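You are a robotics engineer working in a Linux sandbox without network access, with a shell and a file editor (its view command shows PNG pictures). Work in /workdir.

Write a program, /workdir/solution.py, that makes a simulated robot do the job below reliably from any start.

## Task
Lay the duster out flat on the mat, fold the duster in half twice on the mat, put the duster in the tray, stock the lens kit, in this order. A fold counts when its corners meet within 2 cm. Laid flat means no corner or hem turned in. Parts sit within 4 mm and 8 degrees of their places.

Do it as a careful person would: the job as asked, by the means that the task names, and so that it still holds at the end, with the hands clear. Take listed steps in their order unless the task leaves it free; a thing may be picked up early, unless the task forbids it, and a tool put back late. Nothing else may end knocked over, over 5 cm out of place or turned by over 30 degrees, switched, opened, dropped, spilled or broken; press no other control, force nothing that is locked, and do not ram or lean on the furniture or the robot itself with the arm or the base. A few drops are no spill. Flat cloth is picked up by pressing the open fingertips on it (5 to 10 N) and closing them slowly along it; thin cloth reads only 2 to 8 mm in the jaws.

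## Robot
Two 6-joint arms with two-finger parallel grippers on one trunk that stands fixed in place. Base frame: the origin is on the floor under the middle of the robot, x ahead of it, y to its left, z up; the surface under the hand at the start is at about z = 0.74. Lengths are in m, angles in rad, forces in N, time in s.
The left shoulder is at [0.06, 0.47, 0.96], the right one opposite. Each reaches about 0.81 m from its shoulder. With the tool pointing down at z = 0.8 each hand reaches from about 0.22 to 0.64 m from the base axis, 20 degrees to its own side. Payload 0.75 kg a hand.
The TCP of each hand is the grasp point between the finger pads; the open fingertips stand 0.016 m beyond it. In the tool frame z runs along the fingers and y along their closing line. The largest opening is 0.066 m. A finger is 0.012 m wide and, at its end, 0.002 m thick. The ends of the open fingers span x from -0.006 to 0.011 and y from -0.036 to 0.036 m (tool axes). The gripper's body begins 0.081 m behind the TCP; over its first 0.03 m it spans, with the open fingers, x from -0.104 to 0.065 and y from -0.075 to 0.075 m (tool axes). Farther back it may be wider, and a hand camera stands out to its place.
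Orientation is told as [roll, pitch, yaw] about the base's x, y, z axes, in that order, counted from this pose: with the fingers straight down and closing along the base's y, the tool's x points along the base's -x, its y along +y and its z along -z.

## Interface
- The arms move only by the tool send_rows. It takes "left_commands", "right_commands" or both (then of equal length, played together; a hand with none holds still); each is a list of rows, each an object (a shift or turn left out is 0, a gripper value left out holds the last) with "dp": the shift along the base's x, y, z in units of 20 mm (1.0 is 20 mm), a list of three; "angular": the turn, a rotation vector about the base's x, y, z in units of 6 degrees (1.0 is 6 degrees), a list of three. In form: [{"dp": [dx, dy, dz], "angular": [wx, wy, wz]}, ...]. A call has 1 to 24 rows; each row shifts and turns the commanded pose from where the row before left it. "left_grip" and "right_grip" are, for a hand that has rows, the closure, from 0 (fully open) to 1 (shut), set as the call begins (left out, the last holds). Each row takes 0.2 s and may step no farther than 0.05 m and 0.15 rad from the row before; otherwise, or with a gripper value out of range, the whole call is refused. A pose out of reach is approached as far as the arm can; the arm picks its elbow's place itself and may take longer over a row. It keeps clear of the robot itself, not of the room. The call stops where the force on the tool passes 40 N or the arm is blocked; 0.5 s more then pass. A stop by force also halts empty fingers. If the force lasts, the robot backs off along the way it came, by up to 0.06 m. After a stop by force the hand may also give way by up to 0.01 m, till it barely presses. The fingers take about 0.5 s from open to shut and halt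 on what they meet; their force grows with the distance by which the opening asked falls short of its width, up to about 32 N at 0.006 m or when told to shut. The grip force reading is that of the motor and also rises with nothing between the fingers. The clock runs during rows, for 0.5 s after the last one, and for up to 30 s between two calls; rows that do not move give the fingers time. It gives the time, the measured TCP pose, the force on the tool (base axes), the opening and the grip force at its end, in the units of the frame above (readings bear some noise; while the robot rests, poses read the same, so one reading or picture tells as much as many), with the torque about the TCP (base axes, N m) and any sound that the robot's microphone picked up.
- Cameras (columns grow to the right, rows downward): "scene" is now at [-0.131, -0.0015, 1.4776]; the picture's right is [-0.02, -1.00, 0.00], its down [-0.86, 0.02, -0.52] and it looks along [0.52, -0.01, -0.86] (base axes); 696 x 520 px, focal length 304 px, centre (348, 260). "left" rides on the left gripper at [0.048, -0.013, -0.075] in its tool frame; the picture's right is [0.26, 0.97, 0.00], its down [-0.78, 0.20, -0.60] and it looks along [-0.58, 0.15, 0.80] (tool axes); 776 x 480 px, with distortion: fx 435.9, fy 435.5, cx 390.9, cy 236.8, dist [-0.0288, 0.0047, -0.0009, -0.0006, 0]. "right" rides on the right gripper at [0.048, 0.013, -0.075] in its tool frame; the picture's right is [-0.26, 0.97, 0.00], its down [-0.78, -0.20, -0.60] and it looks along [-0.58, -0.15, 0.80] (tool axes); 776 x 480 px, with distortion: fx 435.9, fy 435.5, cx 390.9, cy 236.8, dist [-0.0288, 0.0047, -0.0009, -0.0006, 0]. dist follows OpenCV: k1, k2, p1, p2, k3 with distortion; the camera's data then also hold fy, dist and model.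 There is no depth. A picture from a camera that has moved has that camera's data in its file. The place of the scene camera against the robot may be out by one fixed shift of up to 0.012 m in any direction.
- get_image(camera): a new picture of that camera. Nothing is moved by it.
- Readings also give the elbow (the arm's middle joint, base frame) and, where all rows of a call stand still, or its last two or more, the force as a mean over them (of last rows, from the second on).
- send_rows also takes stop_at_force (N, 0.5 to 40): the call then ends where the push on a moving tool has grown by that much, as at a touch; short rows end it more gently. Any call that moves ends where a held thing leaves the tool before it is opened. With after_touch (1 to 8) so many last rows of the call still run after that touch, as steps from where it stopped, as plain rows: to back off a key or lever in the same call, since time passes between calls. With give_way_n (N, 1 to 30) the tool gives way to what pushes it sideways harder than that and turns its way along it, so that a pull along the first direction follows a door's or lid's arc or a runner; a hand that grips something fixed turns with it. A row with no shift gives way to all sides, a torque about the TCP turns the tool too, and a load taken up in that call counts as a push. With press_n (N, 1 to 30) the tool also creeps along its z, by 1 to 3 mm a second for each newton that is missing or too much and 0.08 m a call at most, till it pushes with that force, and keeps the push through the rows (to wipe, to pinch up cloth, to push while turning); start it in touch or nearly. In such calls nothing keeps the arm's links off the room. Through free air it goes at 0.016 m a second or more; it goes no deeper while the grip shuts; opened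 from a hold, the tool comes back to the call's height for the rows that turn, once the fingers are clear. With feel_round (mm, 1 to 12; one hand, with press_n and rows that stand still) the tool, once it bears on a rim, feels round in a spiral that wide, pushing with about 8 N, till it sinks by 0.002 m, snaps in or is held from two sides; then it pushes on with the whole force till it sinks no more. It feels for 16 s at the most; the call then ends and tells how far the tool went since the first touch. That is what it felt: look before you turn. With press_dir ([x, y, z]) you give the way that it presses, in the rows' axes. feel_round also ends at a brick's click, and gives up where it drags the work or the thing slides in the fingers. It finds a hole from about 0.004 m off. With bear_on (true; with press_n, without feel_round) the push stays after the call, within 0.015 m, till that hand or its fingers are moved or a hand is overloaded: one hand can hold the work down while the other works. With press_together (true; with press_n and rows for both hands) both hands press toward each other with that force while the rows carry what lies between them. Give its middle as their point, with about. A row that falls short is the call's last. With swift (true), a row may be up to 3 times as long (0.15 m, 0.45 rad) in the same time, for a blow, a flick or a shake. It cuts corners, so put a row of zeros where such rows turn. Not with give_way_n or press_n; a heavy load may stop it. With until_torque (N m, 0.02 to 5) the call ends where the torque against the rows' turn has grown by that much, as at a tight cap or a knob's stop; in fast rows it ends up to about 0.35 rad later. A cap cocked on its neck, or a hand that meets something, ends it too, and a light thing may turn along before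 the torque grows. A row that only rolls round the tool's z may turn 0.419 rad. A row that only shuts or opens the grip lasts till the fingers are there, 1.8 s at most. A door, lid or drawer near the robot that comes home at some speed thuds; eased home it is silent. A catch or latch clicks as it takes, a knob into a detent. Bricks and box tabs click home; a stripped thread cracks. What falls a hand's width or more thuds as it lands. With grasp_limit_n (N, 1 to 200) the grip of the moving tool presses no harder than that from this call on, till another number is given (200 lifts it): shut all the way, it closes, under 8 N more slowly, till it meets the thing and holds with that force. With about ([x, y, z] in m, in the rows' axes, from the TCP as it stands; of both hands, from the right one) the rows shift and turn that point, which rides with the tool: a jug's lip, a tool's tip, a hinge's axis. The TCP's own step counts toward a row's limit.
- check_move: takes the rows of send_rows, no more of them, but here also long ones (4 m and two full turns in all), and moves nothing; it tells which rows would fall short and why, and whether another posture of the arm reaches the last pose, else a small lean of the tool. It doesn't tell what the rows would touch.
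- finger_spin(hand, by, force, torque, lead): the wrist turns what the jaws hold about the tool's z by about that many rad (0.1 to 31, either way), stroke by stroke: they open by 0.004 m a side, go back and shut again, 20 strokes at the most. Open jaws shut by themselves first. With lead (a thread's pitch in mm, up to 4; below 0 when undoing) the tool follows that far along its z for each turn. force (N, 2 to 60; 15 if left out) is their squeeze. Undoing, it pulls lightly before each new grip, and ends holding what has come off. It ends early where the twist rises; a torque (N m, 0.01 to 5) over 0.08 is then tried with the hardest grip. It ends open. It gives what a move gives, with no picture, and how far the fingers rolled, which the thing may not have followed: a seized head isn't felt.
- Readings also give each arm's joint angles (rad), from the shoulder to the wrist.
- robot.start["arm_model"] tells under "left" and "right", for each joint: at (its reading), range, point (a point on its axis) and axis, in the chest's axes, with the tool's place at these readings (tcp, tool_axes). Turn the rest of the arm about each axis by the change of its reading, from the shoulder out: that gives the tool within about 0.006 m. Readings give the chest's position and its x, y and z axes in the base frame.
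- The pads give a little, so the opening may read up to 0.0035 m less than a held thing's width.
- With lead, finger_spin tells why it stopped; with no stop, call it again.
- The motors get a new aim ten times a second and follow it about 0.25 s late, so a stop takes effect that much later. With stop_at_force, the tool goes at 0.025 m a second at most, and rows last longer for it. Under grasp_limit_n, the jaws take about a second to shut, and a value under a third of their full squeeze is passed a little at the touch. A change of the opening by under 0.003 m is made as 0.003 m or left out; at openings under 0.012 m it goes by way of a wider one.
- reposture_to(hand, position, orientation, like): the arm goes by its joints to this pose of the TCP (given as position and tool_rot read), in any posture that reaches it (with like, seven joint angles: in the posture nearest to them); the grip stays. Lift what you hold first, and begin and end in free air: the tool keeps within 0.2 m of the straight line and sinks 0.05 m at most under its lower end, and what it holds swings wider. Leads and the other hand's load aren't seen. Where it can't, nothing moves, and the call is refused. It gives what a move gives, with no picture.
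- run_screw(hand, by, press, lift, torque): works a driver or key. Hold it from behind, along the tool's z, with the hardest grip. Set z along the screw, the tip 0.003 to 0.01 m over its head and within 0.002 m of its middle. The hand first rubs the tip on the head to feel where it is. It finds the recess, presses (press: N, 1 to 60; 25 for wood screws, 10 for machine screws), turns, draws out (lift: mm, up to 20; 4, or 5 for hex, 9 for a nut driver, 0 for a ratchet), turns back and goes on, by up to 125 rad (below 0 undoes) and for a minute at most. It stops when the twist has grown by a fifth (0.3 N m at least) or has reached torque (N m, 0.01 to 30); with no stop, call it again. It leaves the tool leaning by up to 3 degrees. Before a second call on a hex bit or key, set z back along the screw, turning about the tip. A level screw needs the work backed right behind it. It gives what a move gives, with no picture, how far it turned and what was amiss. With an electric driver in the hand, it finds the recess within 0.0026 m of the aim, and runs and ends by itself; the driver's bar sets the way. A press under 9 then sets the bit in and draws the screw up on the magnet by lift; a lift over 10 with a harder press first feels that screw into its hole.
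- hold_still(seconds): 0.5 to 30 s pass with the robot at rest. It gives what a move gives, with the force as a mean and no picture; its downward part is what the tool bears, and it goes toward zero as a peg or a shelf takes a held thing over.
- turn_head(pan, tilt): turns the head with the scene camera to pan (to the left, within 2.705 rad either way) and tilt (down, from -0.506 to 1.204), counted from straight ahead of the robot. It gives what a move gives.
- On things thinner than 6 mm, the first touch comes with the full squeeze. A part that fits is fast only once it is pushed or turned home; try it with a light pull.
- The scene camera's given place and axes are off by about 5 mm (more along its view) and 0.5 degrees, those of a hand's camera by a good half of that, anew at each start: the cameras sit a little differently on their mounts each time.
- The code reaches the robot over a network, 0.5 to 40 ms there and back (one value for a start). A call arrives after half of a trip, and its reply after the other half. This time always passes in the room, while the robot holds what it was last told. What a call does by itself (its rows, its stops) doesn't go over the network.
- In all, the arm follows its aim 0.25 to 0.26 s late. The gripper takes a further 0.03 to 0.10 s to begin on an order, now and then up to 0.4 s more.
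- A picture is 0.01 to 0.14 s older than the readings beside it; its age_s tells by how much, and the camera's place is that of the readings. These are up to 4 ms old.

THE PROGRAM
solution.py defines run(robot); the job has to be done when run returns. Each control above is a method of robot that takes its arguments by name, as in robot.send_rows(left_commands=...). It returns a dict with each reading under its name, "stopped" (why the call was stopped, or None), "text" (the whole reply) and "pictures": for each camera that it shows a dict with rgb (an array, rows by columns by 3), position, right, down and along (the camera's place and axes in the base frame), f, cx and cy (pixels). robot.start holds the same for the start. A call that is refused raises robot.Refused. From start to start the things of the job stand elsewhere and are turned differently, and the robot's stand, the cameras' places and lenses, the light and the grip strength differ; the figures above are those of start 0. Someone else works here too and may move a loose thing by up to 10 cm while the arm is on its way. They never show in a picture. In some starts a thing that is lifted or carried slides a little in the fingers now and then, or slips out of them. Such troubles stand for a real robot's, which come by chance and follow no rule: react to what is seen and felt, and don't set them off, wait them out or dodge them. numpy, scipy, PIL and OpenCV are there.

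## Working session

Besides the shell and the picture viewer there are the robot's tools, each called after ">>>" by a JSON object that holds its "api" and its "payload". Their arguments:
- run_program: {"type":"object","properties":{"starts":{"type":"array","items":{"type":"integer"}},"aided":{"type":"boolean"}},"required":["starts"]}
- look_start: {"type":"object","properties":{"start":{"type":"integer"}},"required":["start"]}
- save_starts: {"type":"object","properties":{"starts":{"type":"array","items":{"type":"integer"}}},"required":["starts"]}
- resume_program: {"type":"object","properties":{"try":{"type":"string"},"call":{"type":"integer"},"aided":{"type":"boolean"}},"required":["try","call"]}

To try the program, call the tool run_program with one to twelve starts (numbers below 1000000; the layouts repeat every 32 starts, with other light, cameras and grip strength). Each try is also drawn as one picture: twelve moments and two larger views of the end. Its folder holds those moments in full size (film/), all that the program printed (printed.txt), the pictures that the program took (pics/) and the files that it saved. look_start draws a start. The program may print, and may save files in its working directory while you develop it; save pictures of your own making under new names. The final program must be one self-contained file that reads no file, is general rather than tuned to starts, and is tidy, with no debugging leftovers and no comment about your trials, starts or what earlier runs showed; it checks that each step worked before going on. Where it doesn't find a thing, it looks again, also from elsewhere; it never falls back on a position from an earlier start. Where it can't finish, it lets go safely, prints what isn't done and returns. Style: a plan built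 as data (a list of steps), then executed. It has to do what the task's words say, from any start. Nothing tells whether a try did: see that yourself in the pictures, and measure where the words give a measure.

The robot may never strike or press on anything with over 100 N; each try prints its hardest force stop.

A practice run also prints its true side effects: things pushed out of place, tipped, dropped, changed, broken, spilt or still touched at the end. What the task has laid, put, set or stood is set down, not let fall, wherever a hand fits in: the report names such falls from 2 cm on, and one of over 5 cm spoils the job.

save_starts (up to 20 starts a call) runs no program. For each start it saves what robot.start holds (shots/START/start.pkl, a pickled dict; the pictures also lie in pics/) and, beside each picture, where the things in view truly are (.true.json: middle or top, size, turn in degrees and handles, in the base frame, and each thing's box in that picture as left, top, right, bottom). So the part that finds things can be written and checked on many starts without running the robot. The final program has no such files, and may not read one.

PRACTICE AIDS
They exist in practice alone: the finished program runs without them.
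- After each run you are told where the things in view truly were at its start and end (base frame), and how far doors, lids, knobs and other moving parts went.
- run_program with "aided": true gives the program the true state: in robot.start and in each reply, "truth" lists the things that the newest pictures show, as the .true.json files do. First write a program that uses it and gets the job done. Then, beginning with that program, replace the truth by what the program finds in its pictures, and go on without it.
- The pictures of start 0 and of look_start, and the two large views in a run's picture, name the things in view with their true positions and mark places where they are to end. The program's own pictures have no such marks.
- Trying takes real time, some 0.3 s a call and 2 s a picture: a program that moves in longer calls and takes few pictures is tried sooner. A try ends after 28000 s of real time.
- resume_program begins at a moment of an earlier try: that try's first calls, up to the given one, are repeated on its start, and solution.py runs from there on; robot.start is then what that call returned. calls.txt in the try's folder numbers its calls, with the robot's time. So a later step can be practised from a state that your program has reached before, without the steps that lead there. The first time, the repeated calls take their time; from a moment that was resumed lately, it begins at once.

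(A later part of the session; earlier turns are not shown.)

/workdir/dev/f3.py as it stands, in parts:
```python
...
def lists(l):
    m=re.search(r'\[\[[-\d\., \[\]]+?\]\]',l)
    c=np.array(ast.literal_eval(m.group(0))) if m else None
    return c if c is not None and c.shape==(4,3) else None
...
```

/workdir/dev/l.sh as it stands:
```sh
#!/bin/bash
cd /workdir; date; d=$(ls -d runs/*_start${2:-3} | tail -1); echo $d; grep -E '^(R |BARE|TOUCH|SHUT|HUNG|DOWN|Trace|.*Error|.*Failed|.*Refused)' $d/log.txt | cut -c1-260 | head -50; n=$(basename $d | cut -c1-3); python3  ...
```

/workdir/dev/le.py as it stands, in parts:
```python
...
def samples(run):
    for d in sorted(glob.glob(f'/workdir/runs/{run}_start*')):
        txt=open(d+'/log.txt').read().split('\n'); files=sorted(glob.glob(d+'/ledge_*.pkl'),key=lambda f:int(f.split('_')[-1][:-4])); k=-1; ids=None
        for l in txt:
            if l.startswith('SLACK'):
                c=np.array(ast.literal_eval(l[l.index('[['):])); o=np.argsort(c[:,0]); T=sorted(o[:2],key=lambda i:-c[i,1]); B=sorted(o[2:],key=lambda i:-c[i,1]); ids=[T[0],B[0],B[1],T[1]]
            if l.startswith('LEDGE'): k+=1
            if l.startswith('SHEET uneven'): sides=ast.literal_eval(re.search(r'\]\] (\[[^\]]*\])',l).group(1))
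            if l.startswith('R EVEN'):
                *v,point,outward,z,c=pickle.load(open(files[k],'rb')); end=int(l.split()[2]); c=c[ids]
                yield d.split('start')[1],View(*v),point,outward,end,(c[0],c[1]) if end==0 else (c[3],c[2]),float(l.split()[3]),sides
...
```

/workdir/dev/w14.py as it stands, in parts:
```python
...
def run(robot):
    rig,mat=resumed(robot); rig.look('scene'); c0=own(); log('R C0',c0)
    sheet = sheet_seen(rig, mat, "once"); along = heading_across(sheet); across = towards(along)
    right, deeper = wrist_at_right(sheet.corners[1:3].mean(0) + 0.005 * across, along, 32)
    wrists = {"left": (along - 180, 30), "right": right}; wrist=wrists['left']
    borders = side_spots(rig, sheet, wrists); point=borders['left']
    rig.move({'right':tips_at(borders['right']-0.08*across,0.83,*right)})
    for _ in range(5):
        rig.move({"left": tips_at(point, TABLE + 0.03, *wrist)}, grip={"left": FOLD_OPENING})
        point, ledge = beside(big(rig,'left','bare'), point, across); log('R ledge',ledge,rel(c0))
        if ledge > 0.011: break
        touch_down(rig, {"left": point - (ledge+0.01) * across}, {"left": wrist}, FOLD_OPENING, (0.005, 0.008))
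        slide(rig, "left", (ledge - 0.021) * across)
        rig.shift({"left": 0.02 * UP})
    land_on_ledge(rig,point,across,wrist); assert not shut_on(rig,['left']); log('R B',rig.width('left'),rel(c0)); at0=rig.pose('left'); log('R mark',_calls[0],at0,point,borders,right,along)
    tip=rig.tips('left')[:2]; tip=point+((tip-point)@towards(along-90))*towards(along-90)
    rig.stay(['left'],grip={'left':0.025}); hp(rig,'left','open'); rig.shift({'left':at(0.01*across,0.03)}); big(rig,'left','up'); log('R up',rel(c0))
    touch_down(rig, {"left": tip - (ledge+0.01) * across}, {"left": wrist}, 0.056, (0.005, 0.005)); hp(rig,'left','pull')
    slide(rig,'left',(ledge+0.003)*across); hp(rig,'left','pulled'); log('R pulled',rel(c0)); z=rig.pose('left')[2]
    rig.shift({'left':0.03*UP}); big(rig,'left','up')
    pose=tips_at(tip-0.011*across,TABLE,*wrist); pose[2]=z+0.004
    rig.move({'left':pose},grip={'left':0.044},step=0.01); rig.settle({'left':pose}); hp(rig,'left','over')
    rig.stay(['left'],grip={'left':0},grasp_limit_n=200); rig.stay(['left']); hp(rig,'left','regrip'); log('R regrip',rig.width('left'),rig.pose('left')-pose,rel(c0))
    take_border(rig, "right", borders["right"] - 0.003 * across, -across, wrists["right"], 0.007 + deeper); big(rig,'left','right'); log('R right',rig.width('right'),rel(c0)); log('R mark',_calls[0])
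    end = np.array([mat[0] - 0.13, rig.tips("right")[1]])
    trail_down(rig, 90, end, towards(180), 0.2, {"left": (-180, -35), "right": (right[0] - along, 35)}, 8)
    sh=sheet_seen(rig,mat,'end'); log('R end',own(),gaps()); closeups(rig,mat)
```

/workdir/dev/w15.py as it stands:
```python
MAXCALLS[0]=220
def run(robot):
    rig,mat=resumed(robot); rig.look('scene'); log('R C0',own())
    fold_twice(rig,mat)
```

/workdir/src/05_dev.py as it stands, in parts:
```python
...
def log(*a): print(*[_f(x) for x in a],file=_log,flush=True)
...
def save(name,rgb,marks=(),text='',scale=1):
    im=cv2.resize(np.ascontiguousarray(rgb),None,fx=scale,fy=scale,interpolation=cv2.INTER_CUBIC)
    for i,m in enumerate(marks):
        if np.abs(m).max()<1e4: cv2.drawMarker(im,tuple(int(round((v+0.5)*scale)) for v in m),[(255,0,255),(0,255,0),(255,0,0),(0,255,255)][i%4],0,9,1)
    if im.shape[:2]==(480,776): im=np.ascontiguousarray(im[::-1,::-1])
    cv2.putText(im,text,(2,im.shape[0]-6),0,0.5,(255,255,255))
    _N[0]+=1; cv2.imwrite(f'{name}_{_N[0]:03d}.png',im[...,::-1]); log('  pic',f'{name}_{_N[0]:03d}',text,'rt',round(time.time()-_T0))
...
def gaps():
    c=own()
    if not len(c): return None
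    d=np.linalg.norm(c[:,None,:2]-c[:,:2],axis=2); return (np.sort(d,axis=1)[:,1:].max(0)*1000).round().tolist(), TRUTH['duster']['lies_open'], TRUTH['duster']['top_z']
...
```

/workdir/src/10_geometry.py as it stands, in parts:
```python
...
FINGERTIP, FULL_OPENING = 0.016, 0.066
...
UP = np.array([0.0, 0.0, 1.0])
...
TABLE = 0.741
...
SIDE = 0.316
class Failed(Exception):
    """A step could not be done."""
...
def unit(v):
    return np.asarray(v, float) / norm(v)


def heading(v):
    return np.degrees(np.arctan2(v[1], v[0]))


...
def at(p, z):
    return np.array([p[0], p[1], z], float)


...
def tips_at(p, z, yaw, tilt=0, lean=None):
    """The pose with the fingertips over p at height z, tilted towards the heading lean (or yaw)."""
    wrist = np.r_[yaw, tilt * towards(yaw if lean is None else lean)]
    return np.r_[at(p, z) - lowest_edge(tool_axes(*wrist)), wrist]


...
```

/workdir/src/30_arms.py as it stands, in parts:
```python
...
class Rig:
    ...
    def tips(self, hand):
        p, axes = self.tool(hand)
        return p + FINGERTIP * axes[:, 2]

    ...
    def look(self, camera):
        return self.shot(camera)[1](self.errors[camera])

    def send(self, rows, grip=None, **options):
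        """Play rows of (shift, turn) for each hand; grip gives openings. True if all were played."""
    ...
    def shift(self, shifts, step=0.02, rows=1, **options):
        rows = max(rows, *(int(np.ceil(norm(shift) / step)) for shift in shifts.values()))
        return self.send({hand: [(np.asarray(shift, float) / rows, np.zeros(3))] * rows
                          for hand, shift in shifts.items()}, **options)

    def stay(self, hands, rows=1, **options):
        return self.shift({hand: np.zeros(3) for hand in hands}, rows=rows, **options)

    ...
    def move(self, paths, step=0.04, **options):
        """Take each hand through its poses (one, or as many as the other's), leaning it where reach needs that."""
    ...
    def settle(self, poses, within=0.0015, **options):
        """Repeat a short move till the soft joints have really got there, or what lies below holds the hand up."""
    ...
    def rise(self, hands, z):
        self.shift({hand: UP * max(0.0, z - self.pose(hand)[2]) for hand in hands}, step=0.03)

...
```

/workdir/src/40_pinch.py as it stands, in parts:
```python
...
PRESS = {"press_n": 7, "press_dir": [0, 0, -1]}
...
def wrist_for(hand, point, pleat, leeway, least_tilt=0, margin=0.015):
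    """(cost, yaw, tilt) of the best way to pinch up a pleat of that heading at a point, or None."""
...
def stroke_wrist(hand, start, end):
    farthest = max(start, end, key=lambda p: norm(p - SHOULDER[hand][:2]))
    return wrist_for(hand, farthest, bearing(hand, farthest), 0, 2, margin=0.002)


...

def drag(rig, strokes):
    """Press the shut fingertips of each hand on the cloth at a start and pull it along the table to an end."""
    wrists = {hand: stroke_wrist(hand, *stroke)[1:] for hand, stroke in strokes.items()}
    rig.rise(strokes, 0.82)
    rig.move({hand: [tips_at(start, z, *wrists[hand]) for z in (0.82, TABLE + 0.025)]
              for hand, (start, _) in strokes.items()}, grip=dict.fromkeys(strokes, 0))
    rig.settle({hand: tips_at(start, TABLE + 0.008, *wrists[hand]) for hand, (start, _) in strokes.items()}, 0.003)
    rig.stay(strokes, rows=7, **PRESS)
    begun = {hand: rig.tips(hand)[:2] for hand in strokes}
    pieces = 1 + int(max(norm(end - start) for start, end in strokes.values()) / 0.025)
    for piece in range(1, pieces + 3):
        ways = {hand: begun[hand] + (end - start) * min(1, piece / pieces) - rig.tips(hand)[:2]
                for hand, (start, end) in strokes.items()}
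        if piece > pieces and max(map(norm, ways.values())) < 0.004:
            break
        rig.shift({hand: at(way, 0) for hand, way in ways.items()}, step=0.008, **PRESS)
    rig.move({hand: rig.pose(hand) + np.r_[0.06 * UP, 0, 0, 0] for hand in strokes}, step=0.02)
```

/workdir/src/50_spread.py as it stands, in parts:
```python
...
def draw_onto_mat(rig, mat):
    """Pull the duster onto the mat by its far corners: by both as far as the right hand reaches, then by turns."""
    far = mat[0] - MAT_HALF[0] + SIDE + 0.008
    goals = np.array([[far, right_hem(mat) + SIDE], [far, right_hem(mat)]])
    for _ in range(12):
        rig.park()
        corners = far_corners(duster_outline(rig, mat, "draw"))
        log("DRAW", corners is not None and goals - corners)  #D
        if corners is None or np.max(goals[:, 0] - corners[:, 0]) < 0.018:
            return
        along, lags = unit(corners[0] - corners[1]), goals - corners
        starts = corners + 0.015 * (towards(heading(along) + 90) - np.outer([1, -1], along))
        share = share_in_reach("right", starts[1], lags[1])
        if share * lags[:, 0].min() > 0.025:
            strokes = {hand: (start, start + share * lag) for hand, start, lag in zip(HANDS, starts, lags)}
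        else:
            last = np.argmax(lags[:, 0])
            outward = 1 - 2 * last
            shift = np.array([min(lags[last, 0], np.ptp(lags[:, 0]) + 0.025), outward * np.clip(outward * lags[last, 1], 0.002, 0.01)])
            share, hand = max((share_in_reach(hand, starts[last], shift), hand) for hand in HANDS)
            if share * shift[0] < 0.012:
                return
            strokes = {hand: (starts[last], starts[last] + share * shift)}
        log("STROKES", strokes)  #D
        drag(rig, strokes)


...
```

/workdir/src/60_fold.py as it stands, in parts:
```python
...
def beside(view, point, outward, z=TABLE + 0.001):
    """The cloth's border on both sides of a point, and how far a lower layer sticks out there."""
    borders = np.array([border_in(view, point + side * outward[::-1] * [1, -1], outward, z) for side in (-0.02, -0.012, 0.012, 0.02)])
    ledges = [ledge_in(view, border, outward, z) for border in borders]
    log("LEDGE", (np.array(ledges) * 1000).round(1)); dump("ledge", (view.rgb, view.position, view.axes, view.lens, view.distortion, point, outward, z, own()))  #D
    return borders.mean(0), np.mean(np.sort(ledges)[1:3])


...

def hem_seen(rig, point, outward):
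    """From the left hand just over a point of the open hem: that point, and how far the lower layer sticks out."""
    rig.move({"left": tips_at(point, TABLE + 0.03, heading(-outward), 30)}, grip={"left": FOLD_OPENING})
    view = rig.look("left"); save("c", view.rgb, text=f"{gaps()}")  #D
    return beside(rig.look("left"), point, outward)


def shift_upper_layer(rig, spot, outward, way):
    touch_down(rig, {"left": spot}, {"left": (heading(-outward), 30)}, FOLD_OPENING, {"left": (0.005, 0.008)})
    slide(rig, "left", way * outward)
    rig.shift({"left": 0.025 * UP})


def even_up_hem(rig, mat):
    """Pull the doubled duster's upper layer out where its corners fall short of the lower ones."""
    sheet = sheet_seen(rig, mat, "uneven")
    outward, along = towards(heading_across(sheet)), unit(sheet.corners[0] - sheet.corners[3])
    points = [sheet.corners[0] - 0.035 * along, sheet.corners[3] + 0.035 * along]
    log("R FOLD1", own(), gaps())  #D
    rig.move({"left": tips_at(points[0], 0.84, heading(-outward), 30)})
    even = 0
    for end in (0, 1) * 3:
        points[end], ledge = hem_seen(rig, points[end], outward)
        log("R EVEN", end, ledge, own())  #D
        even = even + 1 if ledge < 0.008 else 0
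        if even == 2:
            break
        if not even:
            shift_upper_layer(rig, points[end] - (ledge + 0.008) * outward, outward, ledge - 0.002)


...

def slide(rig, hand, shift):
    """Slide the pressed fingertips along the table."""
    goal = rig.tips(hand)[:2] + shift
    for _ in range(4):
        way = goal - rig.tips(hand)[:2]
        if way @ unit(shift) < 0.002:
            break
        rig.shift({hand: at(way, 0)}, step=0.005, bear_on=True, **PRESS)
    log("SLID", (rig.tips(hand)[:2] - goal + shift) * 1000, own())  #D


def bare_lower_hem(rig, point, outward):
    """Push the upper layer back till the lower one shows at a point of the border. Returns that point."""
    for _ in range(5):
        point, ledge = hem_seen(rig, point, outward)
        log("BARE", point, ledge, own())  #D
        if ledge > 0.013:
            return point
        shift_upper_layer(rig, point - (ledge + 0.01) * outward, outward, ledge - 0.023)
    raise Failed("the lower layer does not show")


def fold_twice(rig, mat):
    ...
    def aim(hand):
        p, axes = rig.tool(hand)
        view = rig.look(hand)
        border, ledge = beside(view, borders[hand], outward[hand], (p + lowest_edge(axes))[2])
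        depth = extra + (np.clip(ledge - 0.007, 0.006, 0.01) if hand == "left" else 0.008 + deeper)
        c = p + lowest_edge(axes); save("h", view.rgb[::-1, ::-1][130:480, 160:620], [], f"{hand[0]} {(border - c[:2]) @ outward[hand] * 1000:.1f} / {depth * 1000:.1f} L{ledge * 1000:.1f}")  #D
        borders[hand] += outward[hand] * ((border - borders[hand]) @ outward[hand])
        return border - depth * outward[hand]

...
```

```bash
cd /workdir; python3 dev/f3.py 097 v | cut -c1-250; cat dev/cl.py; python3 dev/cl.py 097 >/dev/null; ls pics
```

```text
3 
 flat@222 F1(2,2)(4,4) e0:2 e1:0 bare:0 bare:24(-2,3)(18,8) !310 the duster's edge is not FAILED:again bare:23(-2,3)(17,7) lw0.0/14.7 rw2.3/33.6 lw2.1/32.8 
     shut (-23,-2) (-32,2) (27,10) (23,3)  hung (16,-5,13) (7,0,30) (-10,-17,10) down (0,-8) (-16,0) (-9,-4) 
     end Tf(1,-9,3) Bf(-15,1,9) Tn(-9,-4) max 18
35 
 flat@141 F1(7,-4)(-3,38) e0:0 e1:0 FAILED:once 
 flat@299 F1(-28,49)(-19,1) !354 the duster's edge is not FAILED:once
37 
 flat@147 F1(6,-2)(5,2) e0:2 e1:0 bare:0 bare:19(1,-2)(14,3) lw2.2/10.3 rw2.5/4.5 
     shut (-14,-6) (-13,0) (19,3) (18,0)  hung (1,-14,0) (3,-11,-9) (-21,0,6) down (5,-17) (8,-10) (-4,-15) 
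     end Tf(3,-17,7) Bf(7,-10,9) Tn(-5,-15) max 17 
 flat@438 F1(3,-1)(4,1) e0:4 e1:0 bare:0 bare:24(-3,-1)(15,2) lw2.2/10.4 rw2.0/6.6 
     shut (-9,-1) (-15,3) (20,5) (14,1)  hung (36,-16,-2) (23,-6,-6) (4,-16,0) down (16,-20) (14,-12) (8,-33) 
     end Tf(16,-20,6) Bf(14,-12,5) Tn(8,-33) max 33 FAILED:again
39 
 flat@159 F1(-9,4)(1,-4) e0:0 e1:5 bare:0 bare:27(-12,4)(10,-2) lw1.6/32.1 rw2.0/31.7 
     shut (-8,-7) (-16,4) (19,-13) (13,-14)  hung (16,11,5) (13,17,1) (-32,5,8) down (-1,8) (0,21) (-5,4) 
     end Tf(-3,8,19) Bf(-1,19,6) Tn(-5,4) max 19 
 flat@416 F1(-13,6)(0,-19) e0:0 e1:20 e0:0(-13,6)(1,2) e1:0 bare:0 bare:18(-15,1)(13,8) lw2.2/6.9 rw1.8/22.4 
     shut (-18,12) (-37,21) (21,0) (8,-4)  hung (41,-8,23) (6,29,21) (-40,-21,1) down (-11,-5) (-20,21) (-36,-1) 
     end Tf(-8,-4,12) Bf(-18,21,4) Tn(-36,-1) max 36 FAILED:again
40
42 
 flat@348 F1(8,20)(16,28) e0:0 e1:0 FAILED:once 
 flat@500 F1(17,-6)(11,-1) e0:8 e1:2(15,5)(13,2)
43 
 flat@167 F1(-2,3)(-1,15) e0:0 e1:0 bare:0 bare:8(-6,-3)(9,22) bare:22(-13,-5)(18,24) lw2.6/3.5 rw4.4/2.7 
     shut (-19,-6) (-21,-1) (14,8) (10,0)  hung (13,16,39) (10,22,33) (-10,-25,20) down (-36,16) (-32,21) (-34,-26) 
     end Tf(-39,14,13) Bf(-30,18,3) Tn(-33,-24) max 42
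44 
 flat@122 F1(-4,-1)(1,-2) e0:0 e1:3 bare:0 bare:23(-12,-4)(9,0) lw3.0/21.3 rw5.9/19.8 
     shut (-8,1) (-16,5) (19,-5) (12,-7)  hung (20,-9,9) (1,5,2) (-10,3,10) down (3,4) (5,15) (-6,2) 
     end Tf(2,-2,13) Bf(5,10,2) Tn(-7,3) max 13 
 flat@368 F1(-2,8)(0,-4) e0:0 e1:4 bare:0 bare:14(-6,4)(7,-1) lw3.3/7.9 rw2.2/26.3 
     shut (-9,-6) (-14,2) (18,-14) (12,-16)  hung (19,-1,8) (8,13,1) (-3,-1,5) down (-4,9) (-2,16) (-7,2) 
     end Tf(-3,10,11) Bf(-2,16,0) Tn(-7,2) max 16 FAILED:again
45 
 flat@161 F1(-4,12)(0,-2) e0:0 e1:3 bare:0 bare:11(-9,12)(7,-2) bare:17(-12,13)(10,-2) lw2.2/26.1 rw2.5/3.0 
     shut (-9,-2) (-12,5) (28,0) (21,-2)  hung (8,7,-2) (-2,1,-30) (-8,-16,-1) down (13,9) (29,2) (2,-10) 
     end Tf(13,9,0) Bf(29,2,0) Tn(2,-10) max 29 
 flat@407 F1(9,-33)(7,-14) e0:26 e1:7(6,6)(6,-12) e0:0 FAILED:once
47 
 flat@293 F1(14,-6)(19,11) e0:3 e1:0 FAILED:once
48 
 flat@118 F1(-1,-3)(3,-1) e0:2 e1:1 bare:0 bare:27(-12,-3)(17,4) lw1.5/22.3 rw2.8/4.0 
     shut (-14,-2) (-15,2) (17,-12) (14,-16)  hung (50,7,16) (20,33,1) (-30,-21,14) down (-1,15) (3,36) (-27,-30) 
     end Tf(-4,18,11) Bf(3,35,2) Tn(-28,-30) max 72
6 
 flat@125 F1(4,-12)(10,11) e0:11 e1:0(2,11)(6,12) e0:0 bare:0 bare:17(2,-2)(20,18) lw2.0/11.7 rw2.0/33.0 
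     shut (-39,-9) (-28,7) (23,-3) (22,-12)  hung (12,8,17) (4,32,16) (-32,-42,0) down (1,-9) (-18,35) (-20,-40) 
     end Tf(1,-9,4) Bf(-18,35,0) Tn(-20,-40) max 75 FAILED:again 
 flat@482 F1(-18,8)(-18,-30) e0:0 !538 the duster's edge is not FAILED:once
import sys,glob,pickle,numpy as np,cv2
sys.path.insert(0,'/workdir')
src=''.join(open(f'/workdir/src/{f}').read() for f in ['10_geometry.py','20_pictures.py','25_fitting.py'])
exec(src)
tiles=[]
for f in sorted(glob.glob(f'/workdir/runs/{sys.argv[1]}_start*/close_*.pkl')):
    out,c,corners=pickle.load(open(f,'rb'))
    for k,v in enumerate(out):
        v=View(*v); ch=v.from_above(c[:,:2].mean(0)-[0.01,0.01],0.06,0.0004,TABLE+0.002); im=ch.rgb.copy()
        for q in c[np.argsort(-c[:,2])]: cv2.circle(im,tuple(int(round(x)) for x in ch.pixels(v.on_plane(v.project(q),TABLE+0.002))),2,(255,0,0),-1)
        cv2.putText(im,f.split('start')[1][:2]+' %d'%(np.linalg.norm(c[:,None,:2]-c[:,:2],axis=2).max()*1000),(2,12),0,0.5,(255,255,255)); tiles.append(im)
n=6; tiles+=[np.zeros_like(tiles[0])]*(-len(tiles)%n)
cv2.imwrite('/workdir/pics/a.png',np.vstack([np.hstack(tiles[i:i+n]) for i in range(0,len(tiles),n)])[...,::-1])
a.png
b.png
l0.png
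m0.png
m1.png
```

View /workdir/pics/a.png

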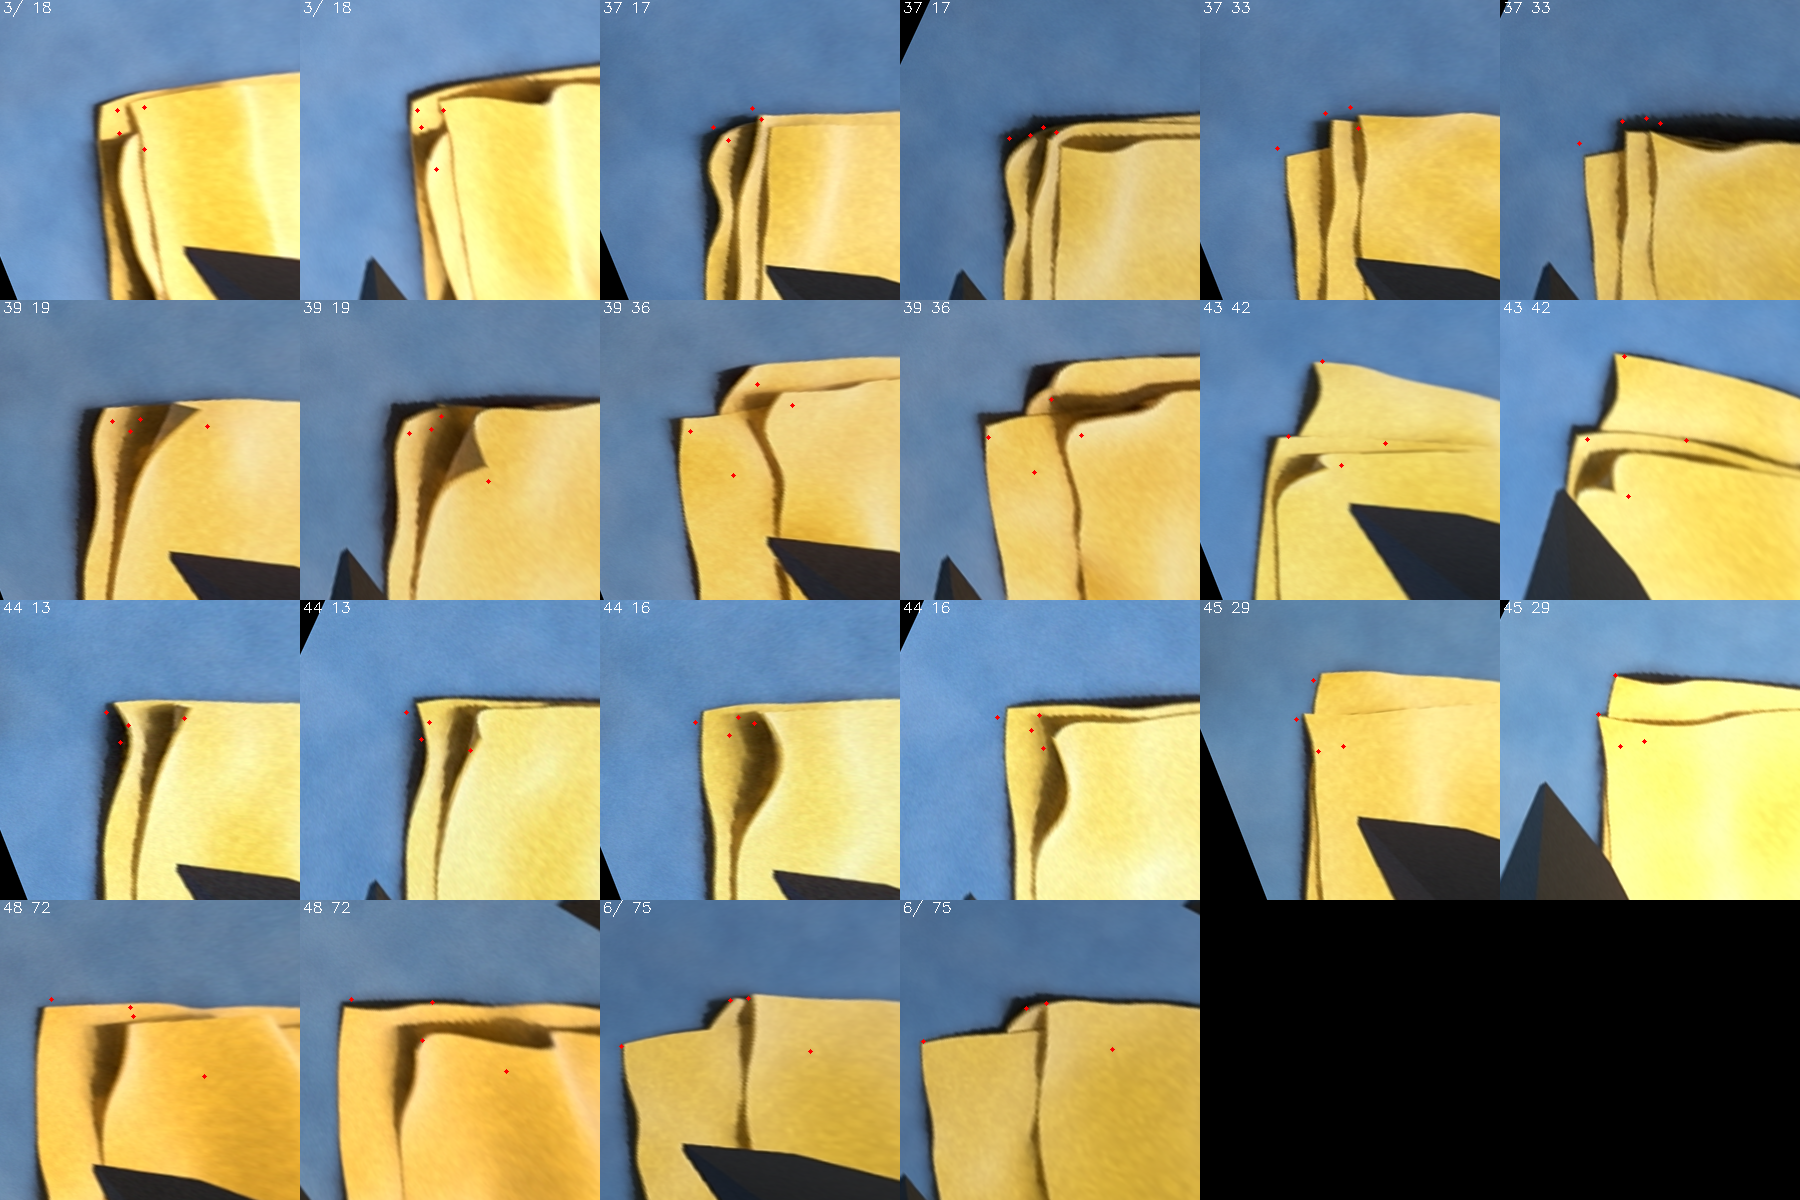

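```bash
cd /workdir; cat > dev/f4.py <<'EOF'
import sys,glob,re,ast,numpy as np
def lists(l):
    m=re.search(r'\[\[[-\d\., \[\]]+?\]\]',l)
    c=np.array(ast.literal_eval(m.group(0))) if m else None
    return c if c is not None and c.shape==(4,3) else None
def mm(v): return '('+','.join(str(int(round(x*1000))) for x in v)+')'
for d in sorted(glob.glob(f'/workdir/runs/{sys.argv[1]}_start*')):
    step=''; touch={}; out=[]
    for l in open(d+'/log.txt'):
        w=l.split(); c=lists(l) if '[[' in l and l.startswith(('SLACK','R ','BARE','SHUT','HUNG','DOWN')) else None
        if l.startswith('STEP'): step=l
        if 'once' not in step: continue
        if l.startswith('SLACK'):
            o=np.argsort(c[:,0]); T=sorted(o[:2],key=lambda i:-c[i,1]); B=sorted(o[2:],key=lambda i:-c[i,1]); ids=[T[0],B[0],B[1],T[1]]; c0=c[ids]; out=[d.split('start')[1]]
        if l.startswith('TOUCH'):
            for h,a,b,f in ast.literal_eval('['+l[6:].replace('] [\'','],[\'')+']'): touch[h]=(a,b,f)
        if l.startswith('SHUT'): out.append(f'{w[2][0]} w{float(w[3])*1000:.1f} miss{touch[w[2]][0]} rot{touch[w[2]][1]} F{touch[w[2]][2]}'); shut=c[ids]-c0
        if l.startswith('HUNG'): Tf,Bf,Bn,Tn=c[ids]; out.append('\n    shut '+' '.join(mm(v[:2]) for v in shut)+' hung dz %d %d'%((Bf-Tf)[2]*1000,(Bn-Tn)[2]*1000))
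        if l.startswith('DOWN'): Tf,Bf,Bn,Tn=c[ids]; out.append('down '+mm((Tf-Bf)[:2])+mm((Tn-Bn)[:2]))
        if l.startswith('R FOLD1'): Tf,Bf,Bn,Tn=c[ids]; out.append('end '+mm((Tf-Bf)[:2])+mm((Tn-Bn)[:2])); print(*out)
EOF
python3 dev/f4.py 097
```

```text
3 l w1.9 miss[0.4, -0.7] rot[-0.3, 0.2, -0.2] F[-5.4, 2.7, 9.4] r w2.4 miss[1.1, -0.7] rot[0.1, 0.0, 0.0] F[-2.7, -2.5, 8.6] 
    shut (19,2) (-16,3) (-22,-5) (16,-1) hung dz 3 0 down (2,2)(4,5) end (2,2)(4,4)
35 l w2.2 miss[-0.3, 0.0] rot[-0.0, 0.3, -0.2] F[-5.1, 2.8, 9.7] r w2.2 miss[-0.1, 0.2] rot[-0.2, 0.1, 0.5] F[-2.5, -3.6, 9.2] 
    shut (21,0) (-13,-8) (-35,-6) (23,-3) hung dz -7 29 down (7,-6)(-3,38) end (7,-4)(-3,38)
35 l w0.0 miss[1.3, -0.5] rot[-0.1, -0.1, -0.3] F[-4.0, 0.1, 8.9] r w2.2 miss[1.4, 1.3] rot[0.2, -0.6, 0.4] F[-4.4, -4.8, 9.7] l w2.2 miss[-1.3, 1.3] rot[0.0, 0.4, -0.3] F[-5.1, 2.2, 9.5] 
    shut (22,-1) (-29,3) (-21,3) (10,0) hung dz 34 5 down (-28,49)(-19,2) end (-28,49)(-19,1)
37 l w1.7 miss[1.1, -1.5] rot[-0.4, -0.4, -0.3] F[-5.4, 1.3, 9.4] r w2.2 miss[-0.8, -1.3] rot[-0.6, 0.5, -0.2] F[-4.3, -6.8, 10.1] 
    shut (13,2) (-17,5) (-17,-1) (20,-5) hung dz 0 -8 down (6,-2)(5,2) end (6,-2)(5,2)
37 l w2.2 miss[-0.4, 0.3] rot[0.2, -0.0, 0.1] F[-5.4, 2.3, 8.0] r w2.2 miss[0.9, -0.1] rot[-0.3, 0.2, -0.4] F[-4.3, -5.9, 10.1] 
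    shut (16,5) (-16,4) (-18,1) (16,-4) hung dz 1 -4 down (3,-1)(5,1) end (3,-1)(4,1)
39 l w2.0 miss[1.0, -0.4] rot[0.2, -0.2, 0.0] F[-4.6, 2.0, 10.4] r w2.0 miss[-0.3, -1.1] rot[-0.1, 0.1, -0.2] F[-5.2, -6.2, 9.4] 
    shut (18,3) (-14,-1) (-19,1) (17,-1) hung dz -4 -3 down (-8,2)(-1,-3) end (-9,4)(1,-4)
39 l w2.2 miss[-1.2, -0.5] rot[0.3, 0.1, -0.1] F[-3.9, 3.1, 10.3] r w2.2 miss[-1.3, 0.0] rot[-0.1, -0.0, -0.2] F[-2.8, -4.7, 9.9] 
    shut (20,-4) (-15,2) (-22,2) (44,-14) hung dz 2 -6 down (-13,7)(-3,-20) end (-13,6)(0,-19)
42 l w2.1 miss[0.2, 0.2] rot[-0.1, 0.2, 0.2] F[-4.2, 1.7, 9.9] r w2.1 miss[0.7, 1.0] rot[0.1, -0.1, 0.2] F[-5.6, -7.4, 7.7] 
    shut (21,6) (-15,-1) (-34,-3) (3,3) hung dz 0 30 down (7,20)(15,28) end (8,20)(16,28)
42 l w2.3 miss[-0.4, -0.3] rot[0.1, 0.1, -0.2] F[-4.7, 2.1, 10.0] r w2.3 miss[-0.8, -0.4] rot[-0.2, 0.4, 0.0] F[-3.0, -5.3, 8.9] 
    shut (33,8) (-26,7) (-17,-1) (18,3) hung dz -8 -4 down (16,-8)(11,-1) end (17,-6)(11,-1)
43 l w2.1 miss[0.3, -0.1] rot[0.1, 0.2, 0.3] F[-3.5, 2.5, 7.7] r w2.1 miss[1.2, 0.6] rot[0.2, -0.4, 0.4] F[-4.5, -3.6, 8.5] 
    shut (17,0) (-17,0) (-10,-5) (22,-3) hung dz -5 17 down (-2,3)(-1,16) end (-2,3)(-1,15)
44 l w2.2 miss[0.9, -1.0] rot[-0.2, -0.1, -0.0] F[-5.3, 2.5, 9.0] r w2.2 miss[-0.9, 0.1] rot[-0.3, 0.2, 0.1] F[-3.2, -4.2, 9.8] 
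    shut (20,2) (-12,-1) (-20,-2) (17,-3) hung dz -3 -1 down (-3,-2)(1,-2) end (-4,-1)(1,-2)
44 l w2.2 miss[-0.4, 0.3] rot[0.4, 0.2, 0.0] F[-2.8, 0.0, 10.5] r w2.2 miss[0.3, -2.4] rot[-0.6, 0.5, -0.5] F[-2.3, -3.9, 10.8] 
    shut (16,0) (-17,0) (-18,-1) (16,-2) hung dz 2 -2 down (-2,3)(-3,-1) end (-2,8)(0,-4)
45 l w1.8 miss[0.1, 0.1] rot[0.0, 0.2, 0.3] F[-4.3, 1.8, 11.6] r w2.2 miss[-1.2, 0.7] rot[-0.0, 0.3, -0.3] F[-2.0, -4.7, 9.4] 
    shut (21,2) (-17,1) (-18,-1) (17,-1) hung dz 9 -6 down (-3,11)(-1,-2) end (-4,12)(0,-2)
45 l w1.8 miss[-0.4, 0.3] rot[-0.1, 0.2, -0.3] F[-2.1, 2.0, 8.3] r w2.2 miss[0.9, -0.2] rot[-0.2, -0.1, -0.2] F[-4.2, -7.7, 8.4] 
    shut (23,6) (-16,-3) (-13,-6) (18,0) hung dz -29 -33 down (10,-33)(7,-13) end (9,-33)(7,-14)
47 l w1.3 miss[0.6, -0.6] rot[0.0, -0.3, 0.1] F[-5.9, 1.3, 6.6] r w2.2 miss[-1.1, 0.1] rot[-0.1, 0.2, 0.0] F[-5.4, -8.8, 11.3] 
    shut (20,2) (-12,-8) (-43,-8) (29,-3) hung dz 4 4 down (15,-6)(19,10) end (14,-6)(19,11)
48 l w2.2 miss[-0.6, 1.2] rot[0.3, -0.1, -0.3] F[-4.1, 2.5, 7.5] r w2.2 miss[-0.2, -0.8] rot[-0.2, -0.1, 0.3] F[-2.3, -3.9, 8.9] 
    shut (19,2) (-16,2) (-20,1) (15,-2) hung dz -3 -4 down (-1,-4)(3,-2) end (-1,-3)(3,-1)
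6 l w2.0 miss[1.1, -0.3] rot[-0.2, -0.0, -0.0] F[-5.5, 0.4, 8.5] r w0.0 miss[0.4, -2.6] rot[-0.3, 0.4, -0.0] F[-2.8, -5.1, 8.8] r w1.7 miss[0.8, 0.2] rot[0.3, 0.1, -0.2] F[-3.6, -5.8, 9.1] 
    shut (44,12) (-18,6) (-19,5) (22,7) hung dz -23 -4 down (6,-15)(10,11) end (4,-12)(10,11)
6 l w2.0 miss[-0.1, -0.1] rot[0.0, 0.1, 0.0] F[-2.5, 0.9, 11.1] r w0.0 miss[-0.5, -2.6] rot[-0.7, 0.7, -0.4] F[-2.5, -4.5, 9.0] r w2.0 miss[-0.7, -0.2] rot[0.0, 0.3, -0.5] F[-5.3, -6.6, 10.5] 
    shut (16,0) (-19,10) (-9,8) (30,-5) hung dz 3 -42 down (-17,8)(-18,-30) end (-18,8)(-18,-30)
```

```bash
cd /workdir; cat dev/le.py; python3 dev/le.py 097 | tail -50 | cut -c1-200
```

```text
import sys,glob,pickle,re,ast,numpy as np,cv2
src=''.join(open(f'/workdir/src/{f}').read() for f in ['10_geometry.py','20_pictures.py','25_fitting.py'])
exec(src)
def samples(run):
    for d in sorted(glob.glob(f'/workdir/runs/{run}_start*')):
        txt=open(d+'/log.txt').read().split('\n'); files=sorted(glob.glob(d+'/ledge_*.pkl'),key=lambda f:int(f.split('_')[-1][:-4])); k=-1; ids=None
        for l in txt:
            if l.startswith('SLACK'):
                c=np.array(ast.literal_eval(l[l.index('[['):])); o=np.argsort(c[:,0]); T=sorted(o[:2],key=lambda i:-c[i,1]); B=sorted(o[2:],key=lambda i:-c[i,1]); ids=[T[0],B[0],B[1],T[1]]
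            if l.startswith('LEDGE'): k+=1
            if l.startswith('SHEET uneven'): sides=ast.literal_eval(re.search(r'\]\] (\[[^\]]*\])',l).group(1))
            if l.startswith('R EVEN'):
                *v,point,outward,z,c=pickle.load(open(files[k],'rb')); end=int(l.split()[2]); c=c[ids]
                yield d.split('start')[1],View(*v),point,outward,end,(c[0],c[1]) if end==0 else (c[3],c[2]),float(l.split()[3]),sides
if __name__=='__main__':
    tiles=[]
    for s,v,point,outward,end,(T,B),ledge,sides in sorted(samples(sys.argv[1]),key=lambda x:(x[5][0]-x[5][1])[1]):
        ch=v.from_above(point+[0.02*(1-2*end),-0.012],0.045,0.0004,TABLE+0.001); im=np.ascontiguousarray(np.rot90(ch.rgb))
        for q,col in ((T,(255,0,0)),(B,(0,255,0))):
            p=ch.pixels(v.on_plane(v.project(q),TABLE+0.001)); cv2.circle(im,(int(p[1]),int(im.shape[0]-1-p[0])),2,col,-1)
        cv2.putText(im,f'{s} e{end} {((T-B)[:2]*1000).round().astype(int).tolist()} L{ledge*1000:.0f} w{sides[2*end]*1000:.0f}',(2,220),0,0.45,(255,255,255)); tiles.append(im)
    n=8; tiles+=[np.zeros_like(tiles[0])]*(-len(tiles)%n)
    cv2.imwrite('/workdir/pics/a.png',np.vstack([np.hstack(tiles[i:i+n]) for i in range(0,len(tiles),n)])[...,::-1])
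```

View /workdir/pics/a.png

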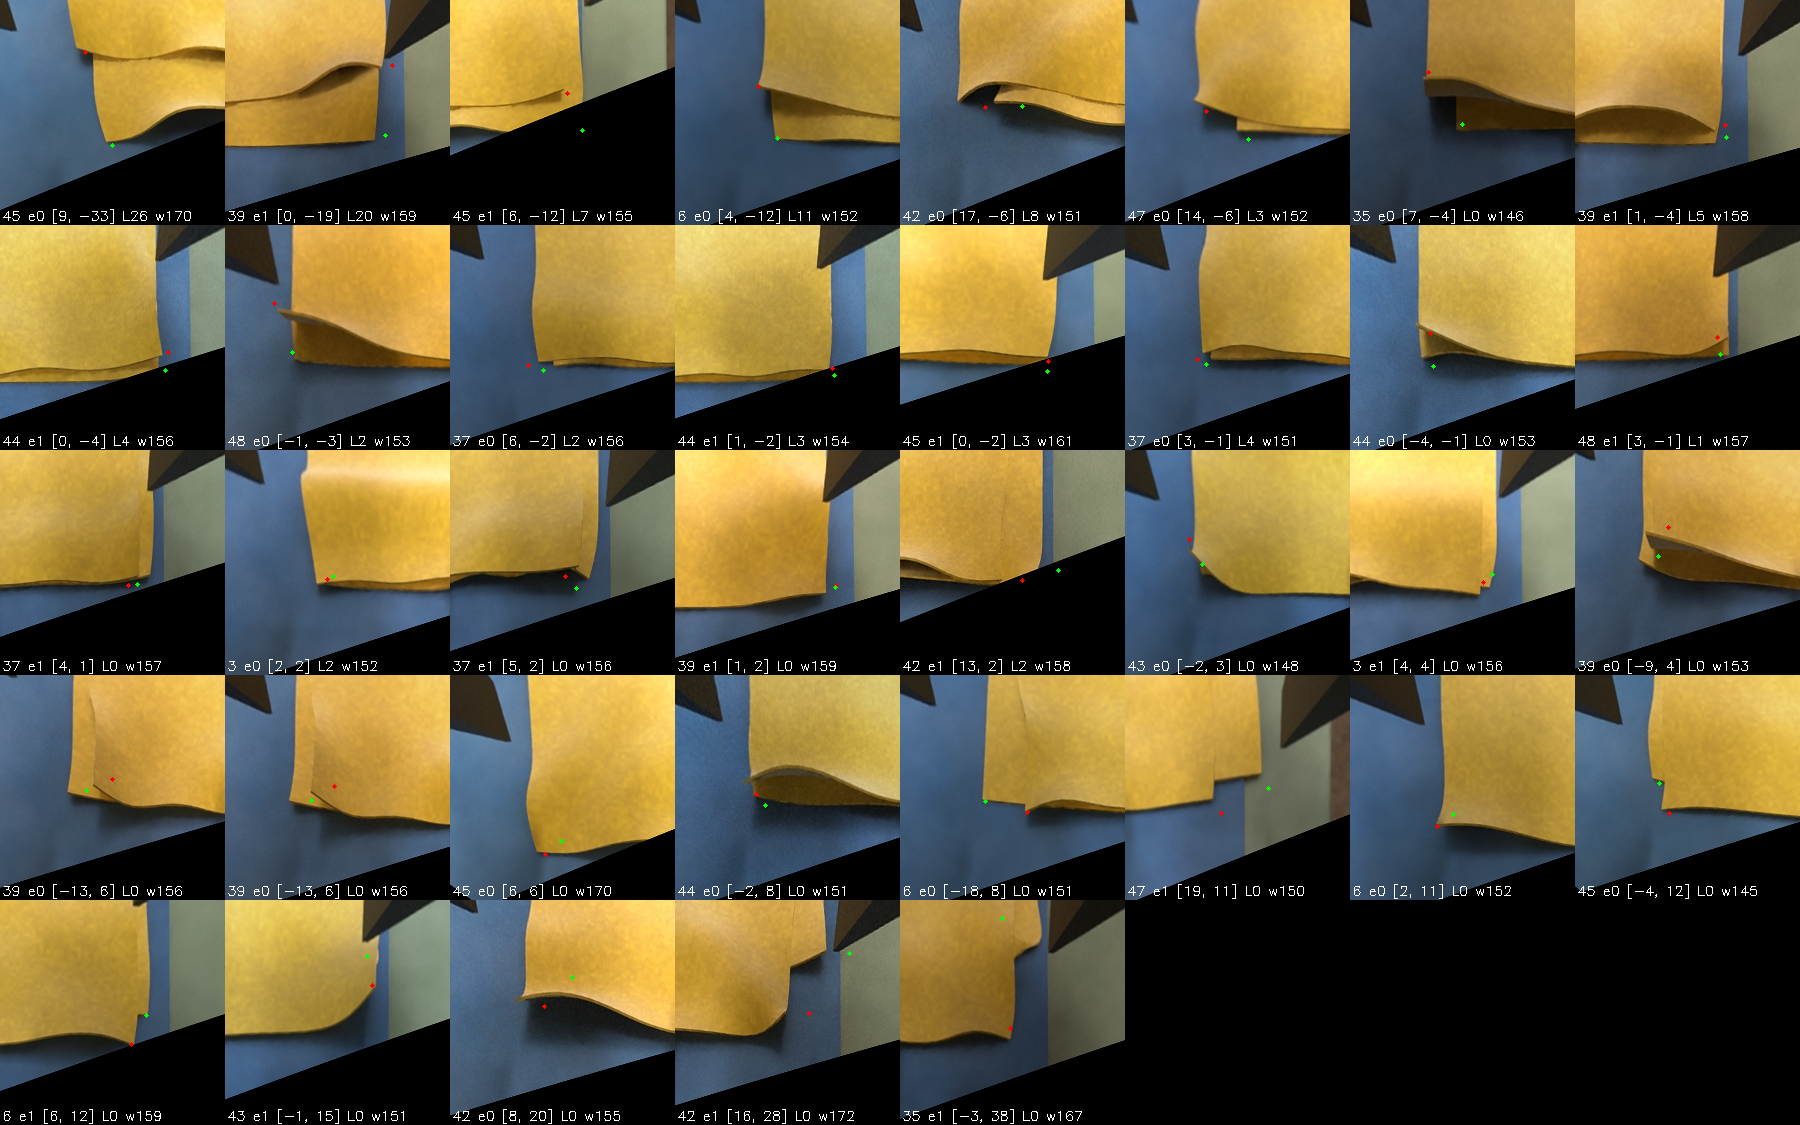

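```bash
cd /workdir; cp -r src /tmp/src_bak_h; python3 - <<'EOF'
import re
p='src/40_pinch.py'; s=open(p).read()
i=s.index('def drag(rig, strokes):')
s=s[:i]+'''def drag(rig, strokes, wrists=None, opening=0):
    """Press the fingertips of each hand on the cloth at a start and slide it along the table to an end."""
    wrists = wrists or {hand: stroke_wrist(hand, *stroke)[1:] for hand, stroke in strokes.items()}
    rig.move({hand: [tips_at(start, TABLE + height, *wrists[hand]) for height in (0.05, 0.018)]
              for hand, (start, _) in strokes.items()}, grip=dict.fromkeys(strokes, opening))
    rig.settle({hand: tips_at(start, TABLE + 0.01, *wrists[hand]) for hand, (start, _) in strokes.items()}, 0.004)
    rig.stay(strokes, rows=6, **PRESS)
    begun = {hand: rig.tips(hand)[:2] for hand in strokes}
    ordered = dict(begun)
    pieces = 1 + int(max(norm(end - start) for start, end in strokes.values()) / 0.03)
    for piece in range(1, pieces + 4):
        ways = {hand: begun[hand] + (end - start) * min(1, piece / pieces) - rig.tips(hand)[:2]
                for hand, (start, end) in strokes.items()}
        if piece > pieces and max(ways[hand] @ unit(end - start) for hand, (start, end) in strokes.items()) < 0.002:
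            break
        rig.shift({hand: at(way, 0) for hand, way in ways.items()}, step=0.007, **PRESS)
        ordered = {hand: ordered[hand] + ways[hand] for hand in strokes}
    log("SLID", [((end - start) * 1000, (rig.tips(hand)[:2] - begun[hand]) * 1000, (ordered[hand] - begun[hand]) * 1000) for hand, (start, end) in strokes.items()])  #D
    still = np.zeros(3)
    rig.send({hand: [(at(rig.tips(hand)[:2] - ordered[hand], 0) / 3, still)] * 3 + [(0.016 * UP, still)] * 3
              for hand in strokes})
    log("LIFTED", [(rig.tips(hand) - at(begun[hand], TABLE)) * 1000 for hand in strokes])  #D
'''
open(p,'w').write(s)
p='src/50_spread.py'; s=open(p).read()
s=s.replace('''        log("STROKES", strokes)  #D
''','''        log("STROKES", strokes)  #D
        rig.rise(strokes, 0.82)
''')
open(p,'w').write(s)
p='src/60_fold.py'; s=open(p).read()
a=s.index('def hem_seen('); b=s.index('def even_up_hem')
s=s[:a]+'''def hem_seen(rig, point, outward):
    """From the left hand just over a point of the open hem: that point, and how far the lower layer sticks out."""
    rig.move({"left": tips_at(point + 0.012 * outward, TABLE + 0.04, heading(-outward), 25)}, grip={"left": FULL_OPENING})
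    view = rig.look("left"); save("c", view.rgb, text=f"{gaps()}")  #D
    return beside(rig.look("left"), point, outward)


def shift_upper_layer(rig, hem, outward, way):
    """Pull the upper layer outward by a point of its hem; or inward, by a point near the crease."""
    start = hem - outward * (0.01 if way > 0 else SIDE / 2 - 0.022 + way)
    wrist = wrist_for("left", start + min(way, 0) * outward, heading(-outward), 40, 20, margin=0.002)
    if wrist is None:
        raise Failed("the duster is out of reach")
    drag(rig, {"left": (start, start + way * outward)}, {"left": wrist[1:]}, 0.04)


'''+s[b:]
a=s.index('def slide('); b=s.index('def bare_lower_hem')
s=s[:a]+s[b:]
s=s.replace("shift_upper_layer(rig, points[end] - (ledge + 0.008) * outward, outward, ledge - 0.002)","shift_upper_layer(rig, points[end] - ledge * outward, outward, ledge - 0.003)")
s=s.replace("""        if ledge > 0.013:
            return point
        shift_upper_layer(rig, point - (ledge + 0.01) * outward, outward, ledge - 0.023)""","""        if ledge > 0.011:
            return point
        shift_upper_layer(rig, point, outward, ledge - 0.015)""")
s=s.replace("np.clip(ledge - 0.007, 0.006, 0.01)","np.clip(ledge - 0.006, 0.006, 0.009)")
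open(p,'w').write(s)
EOF
sed -i 's/\^(R |BARE|/^(R |BARE|SLID|LIFTED|/' dev/l.sh; cat /tmp/c.py | head -20; ./build.sh /tmp/c.py dev/w15.py
```

```text
def resumed(robot):
    rig=Rig(robot); mat=np.array([0.46645629933241806, 0.09126368291984929]); rig.errors={k:np.array(v) for k,v in {'scene': [0.00263995958184324, -0.007408170176319364, 0.0008782633266319933, 0.003492149363556919, 0.002367164043390365, 0.005892594726975959, 8.18691178031624e-22, -2.8082802929317747e-22, 2.1142436664753627e-22], 'left': [0.027506550707934542, -0.006221666653090199, 0.004480379582964125, -0.04807049708085793, 0.012561621177217463, 0.002795828385187973, 0.002612679914074571, 0.0008974206602561909, -0.0015608044884888581], 'right': [0.022187408927191912, -0.009498170331449509, 0.006240306970363047, -0.04410941981370115, -0.03270841018417722, 0.023547027355916305, -0.0008174801182477609, -0.0002228565201766125, 0.0022413754462437185]}.items()}
    pickle.dump((mat,rig.errors),open('cal.pkl','wb')); return rig,mat


built
```

>>> {"api": "resume_program", "payload": {"try": "072_start3", "call": 160, "aided": true}}

```text
start 3: the program ran to its end; ended at 289 s after 68 calls; force stops 0; side effects: none; picture: runs/098_start3/film.png
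truly, at the start (base frame, m): duster middle [0.411, 0.043, 0.76], its own corners [[0.383, 0.104, 0.741], [0.418, 0.064, 0.759], [0.461, -0.078, 0.742], [0.361, 0.016, 0.746]], 20% lying open; mat top [0.463, 0.089, 0.741], turned -90.0 degrees; tray top [0.403, -0.236, 0.744], turned -90.0 degrees; lens spray bottle middle [0.622, -0.447, 0.788], turned 27.0 degrees; lens brush middle [0.629, -0.357, 0.79], turned -71.0 degrees; air blower middle [0.317, -0.422, 0.79], turned -60.0 degrees; swab tube middle [0.501, -0.386, 0.78], turned 1.0 degrees; tray middle [0.435, -0.236, 0.752], turned -90.0 degrees
truly, at the end (base frame, m): duster middle [0.398, 0.055, 0.751], its own corners [[0.458, 0.156, 0.741], [0.468, 0.11, 0.742], [0.457, 0.085, 0.741], [0.491, 0.117, 0.741]], 26% lying open; mat top [0.463, 0.089, 0.741], turned -90.0 degrees; tray top [0.403, -0.236, 0.744], turned -90.0 degrees; lens spray bottle middle [0.622, -0.447, 0.788], turned 27.0 degrees; lens brush middle [0.629, -0.357, 0.79], turned -71.0 degrees; air blower middle [0.317, -0.422, 0.79], turned -60.0 degrees; swab tube middle [0.501, -0.386, 0.78], turned 1.0 degrees; clamp bar middle [0.538, 0.439, 0.744], turned 0.0 degrees; thumb nut middle [0.423, 0.434, 0.747], turned -90.0 degrees; thumb nut middle [0.348, 0.434, 0.747], turned -90.0 degrees; backup battery middle [0.573, 0.544, 0.761], turned -86.0 degrees; thumb nut middle [0.383, 0.499, 0.747], turned -90.0 degrees; lens wipe carton middle [0.883, 0.199, 0.757], turned -87.0 degrees; supply module middle [0.473, 0.544, 0.761], turned -95.0 degrees; ferrule carton middle [0.888, 0.359, 0.777], turned -95.0 degrees; tray middle [0.435, -0.236, 0.752], turned -90.0 degrees
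```

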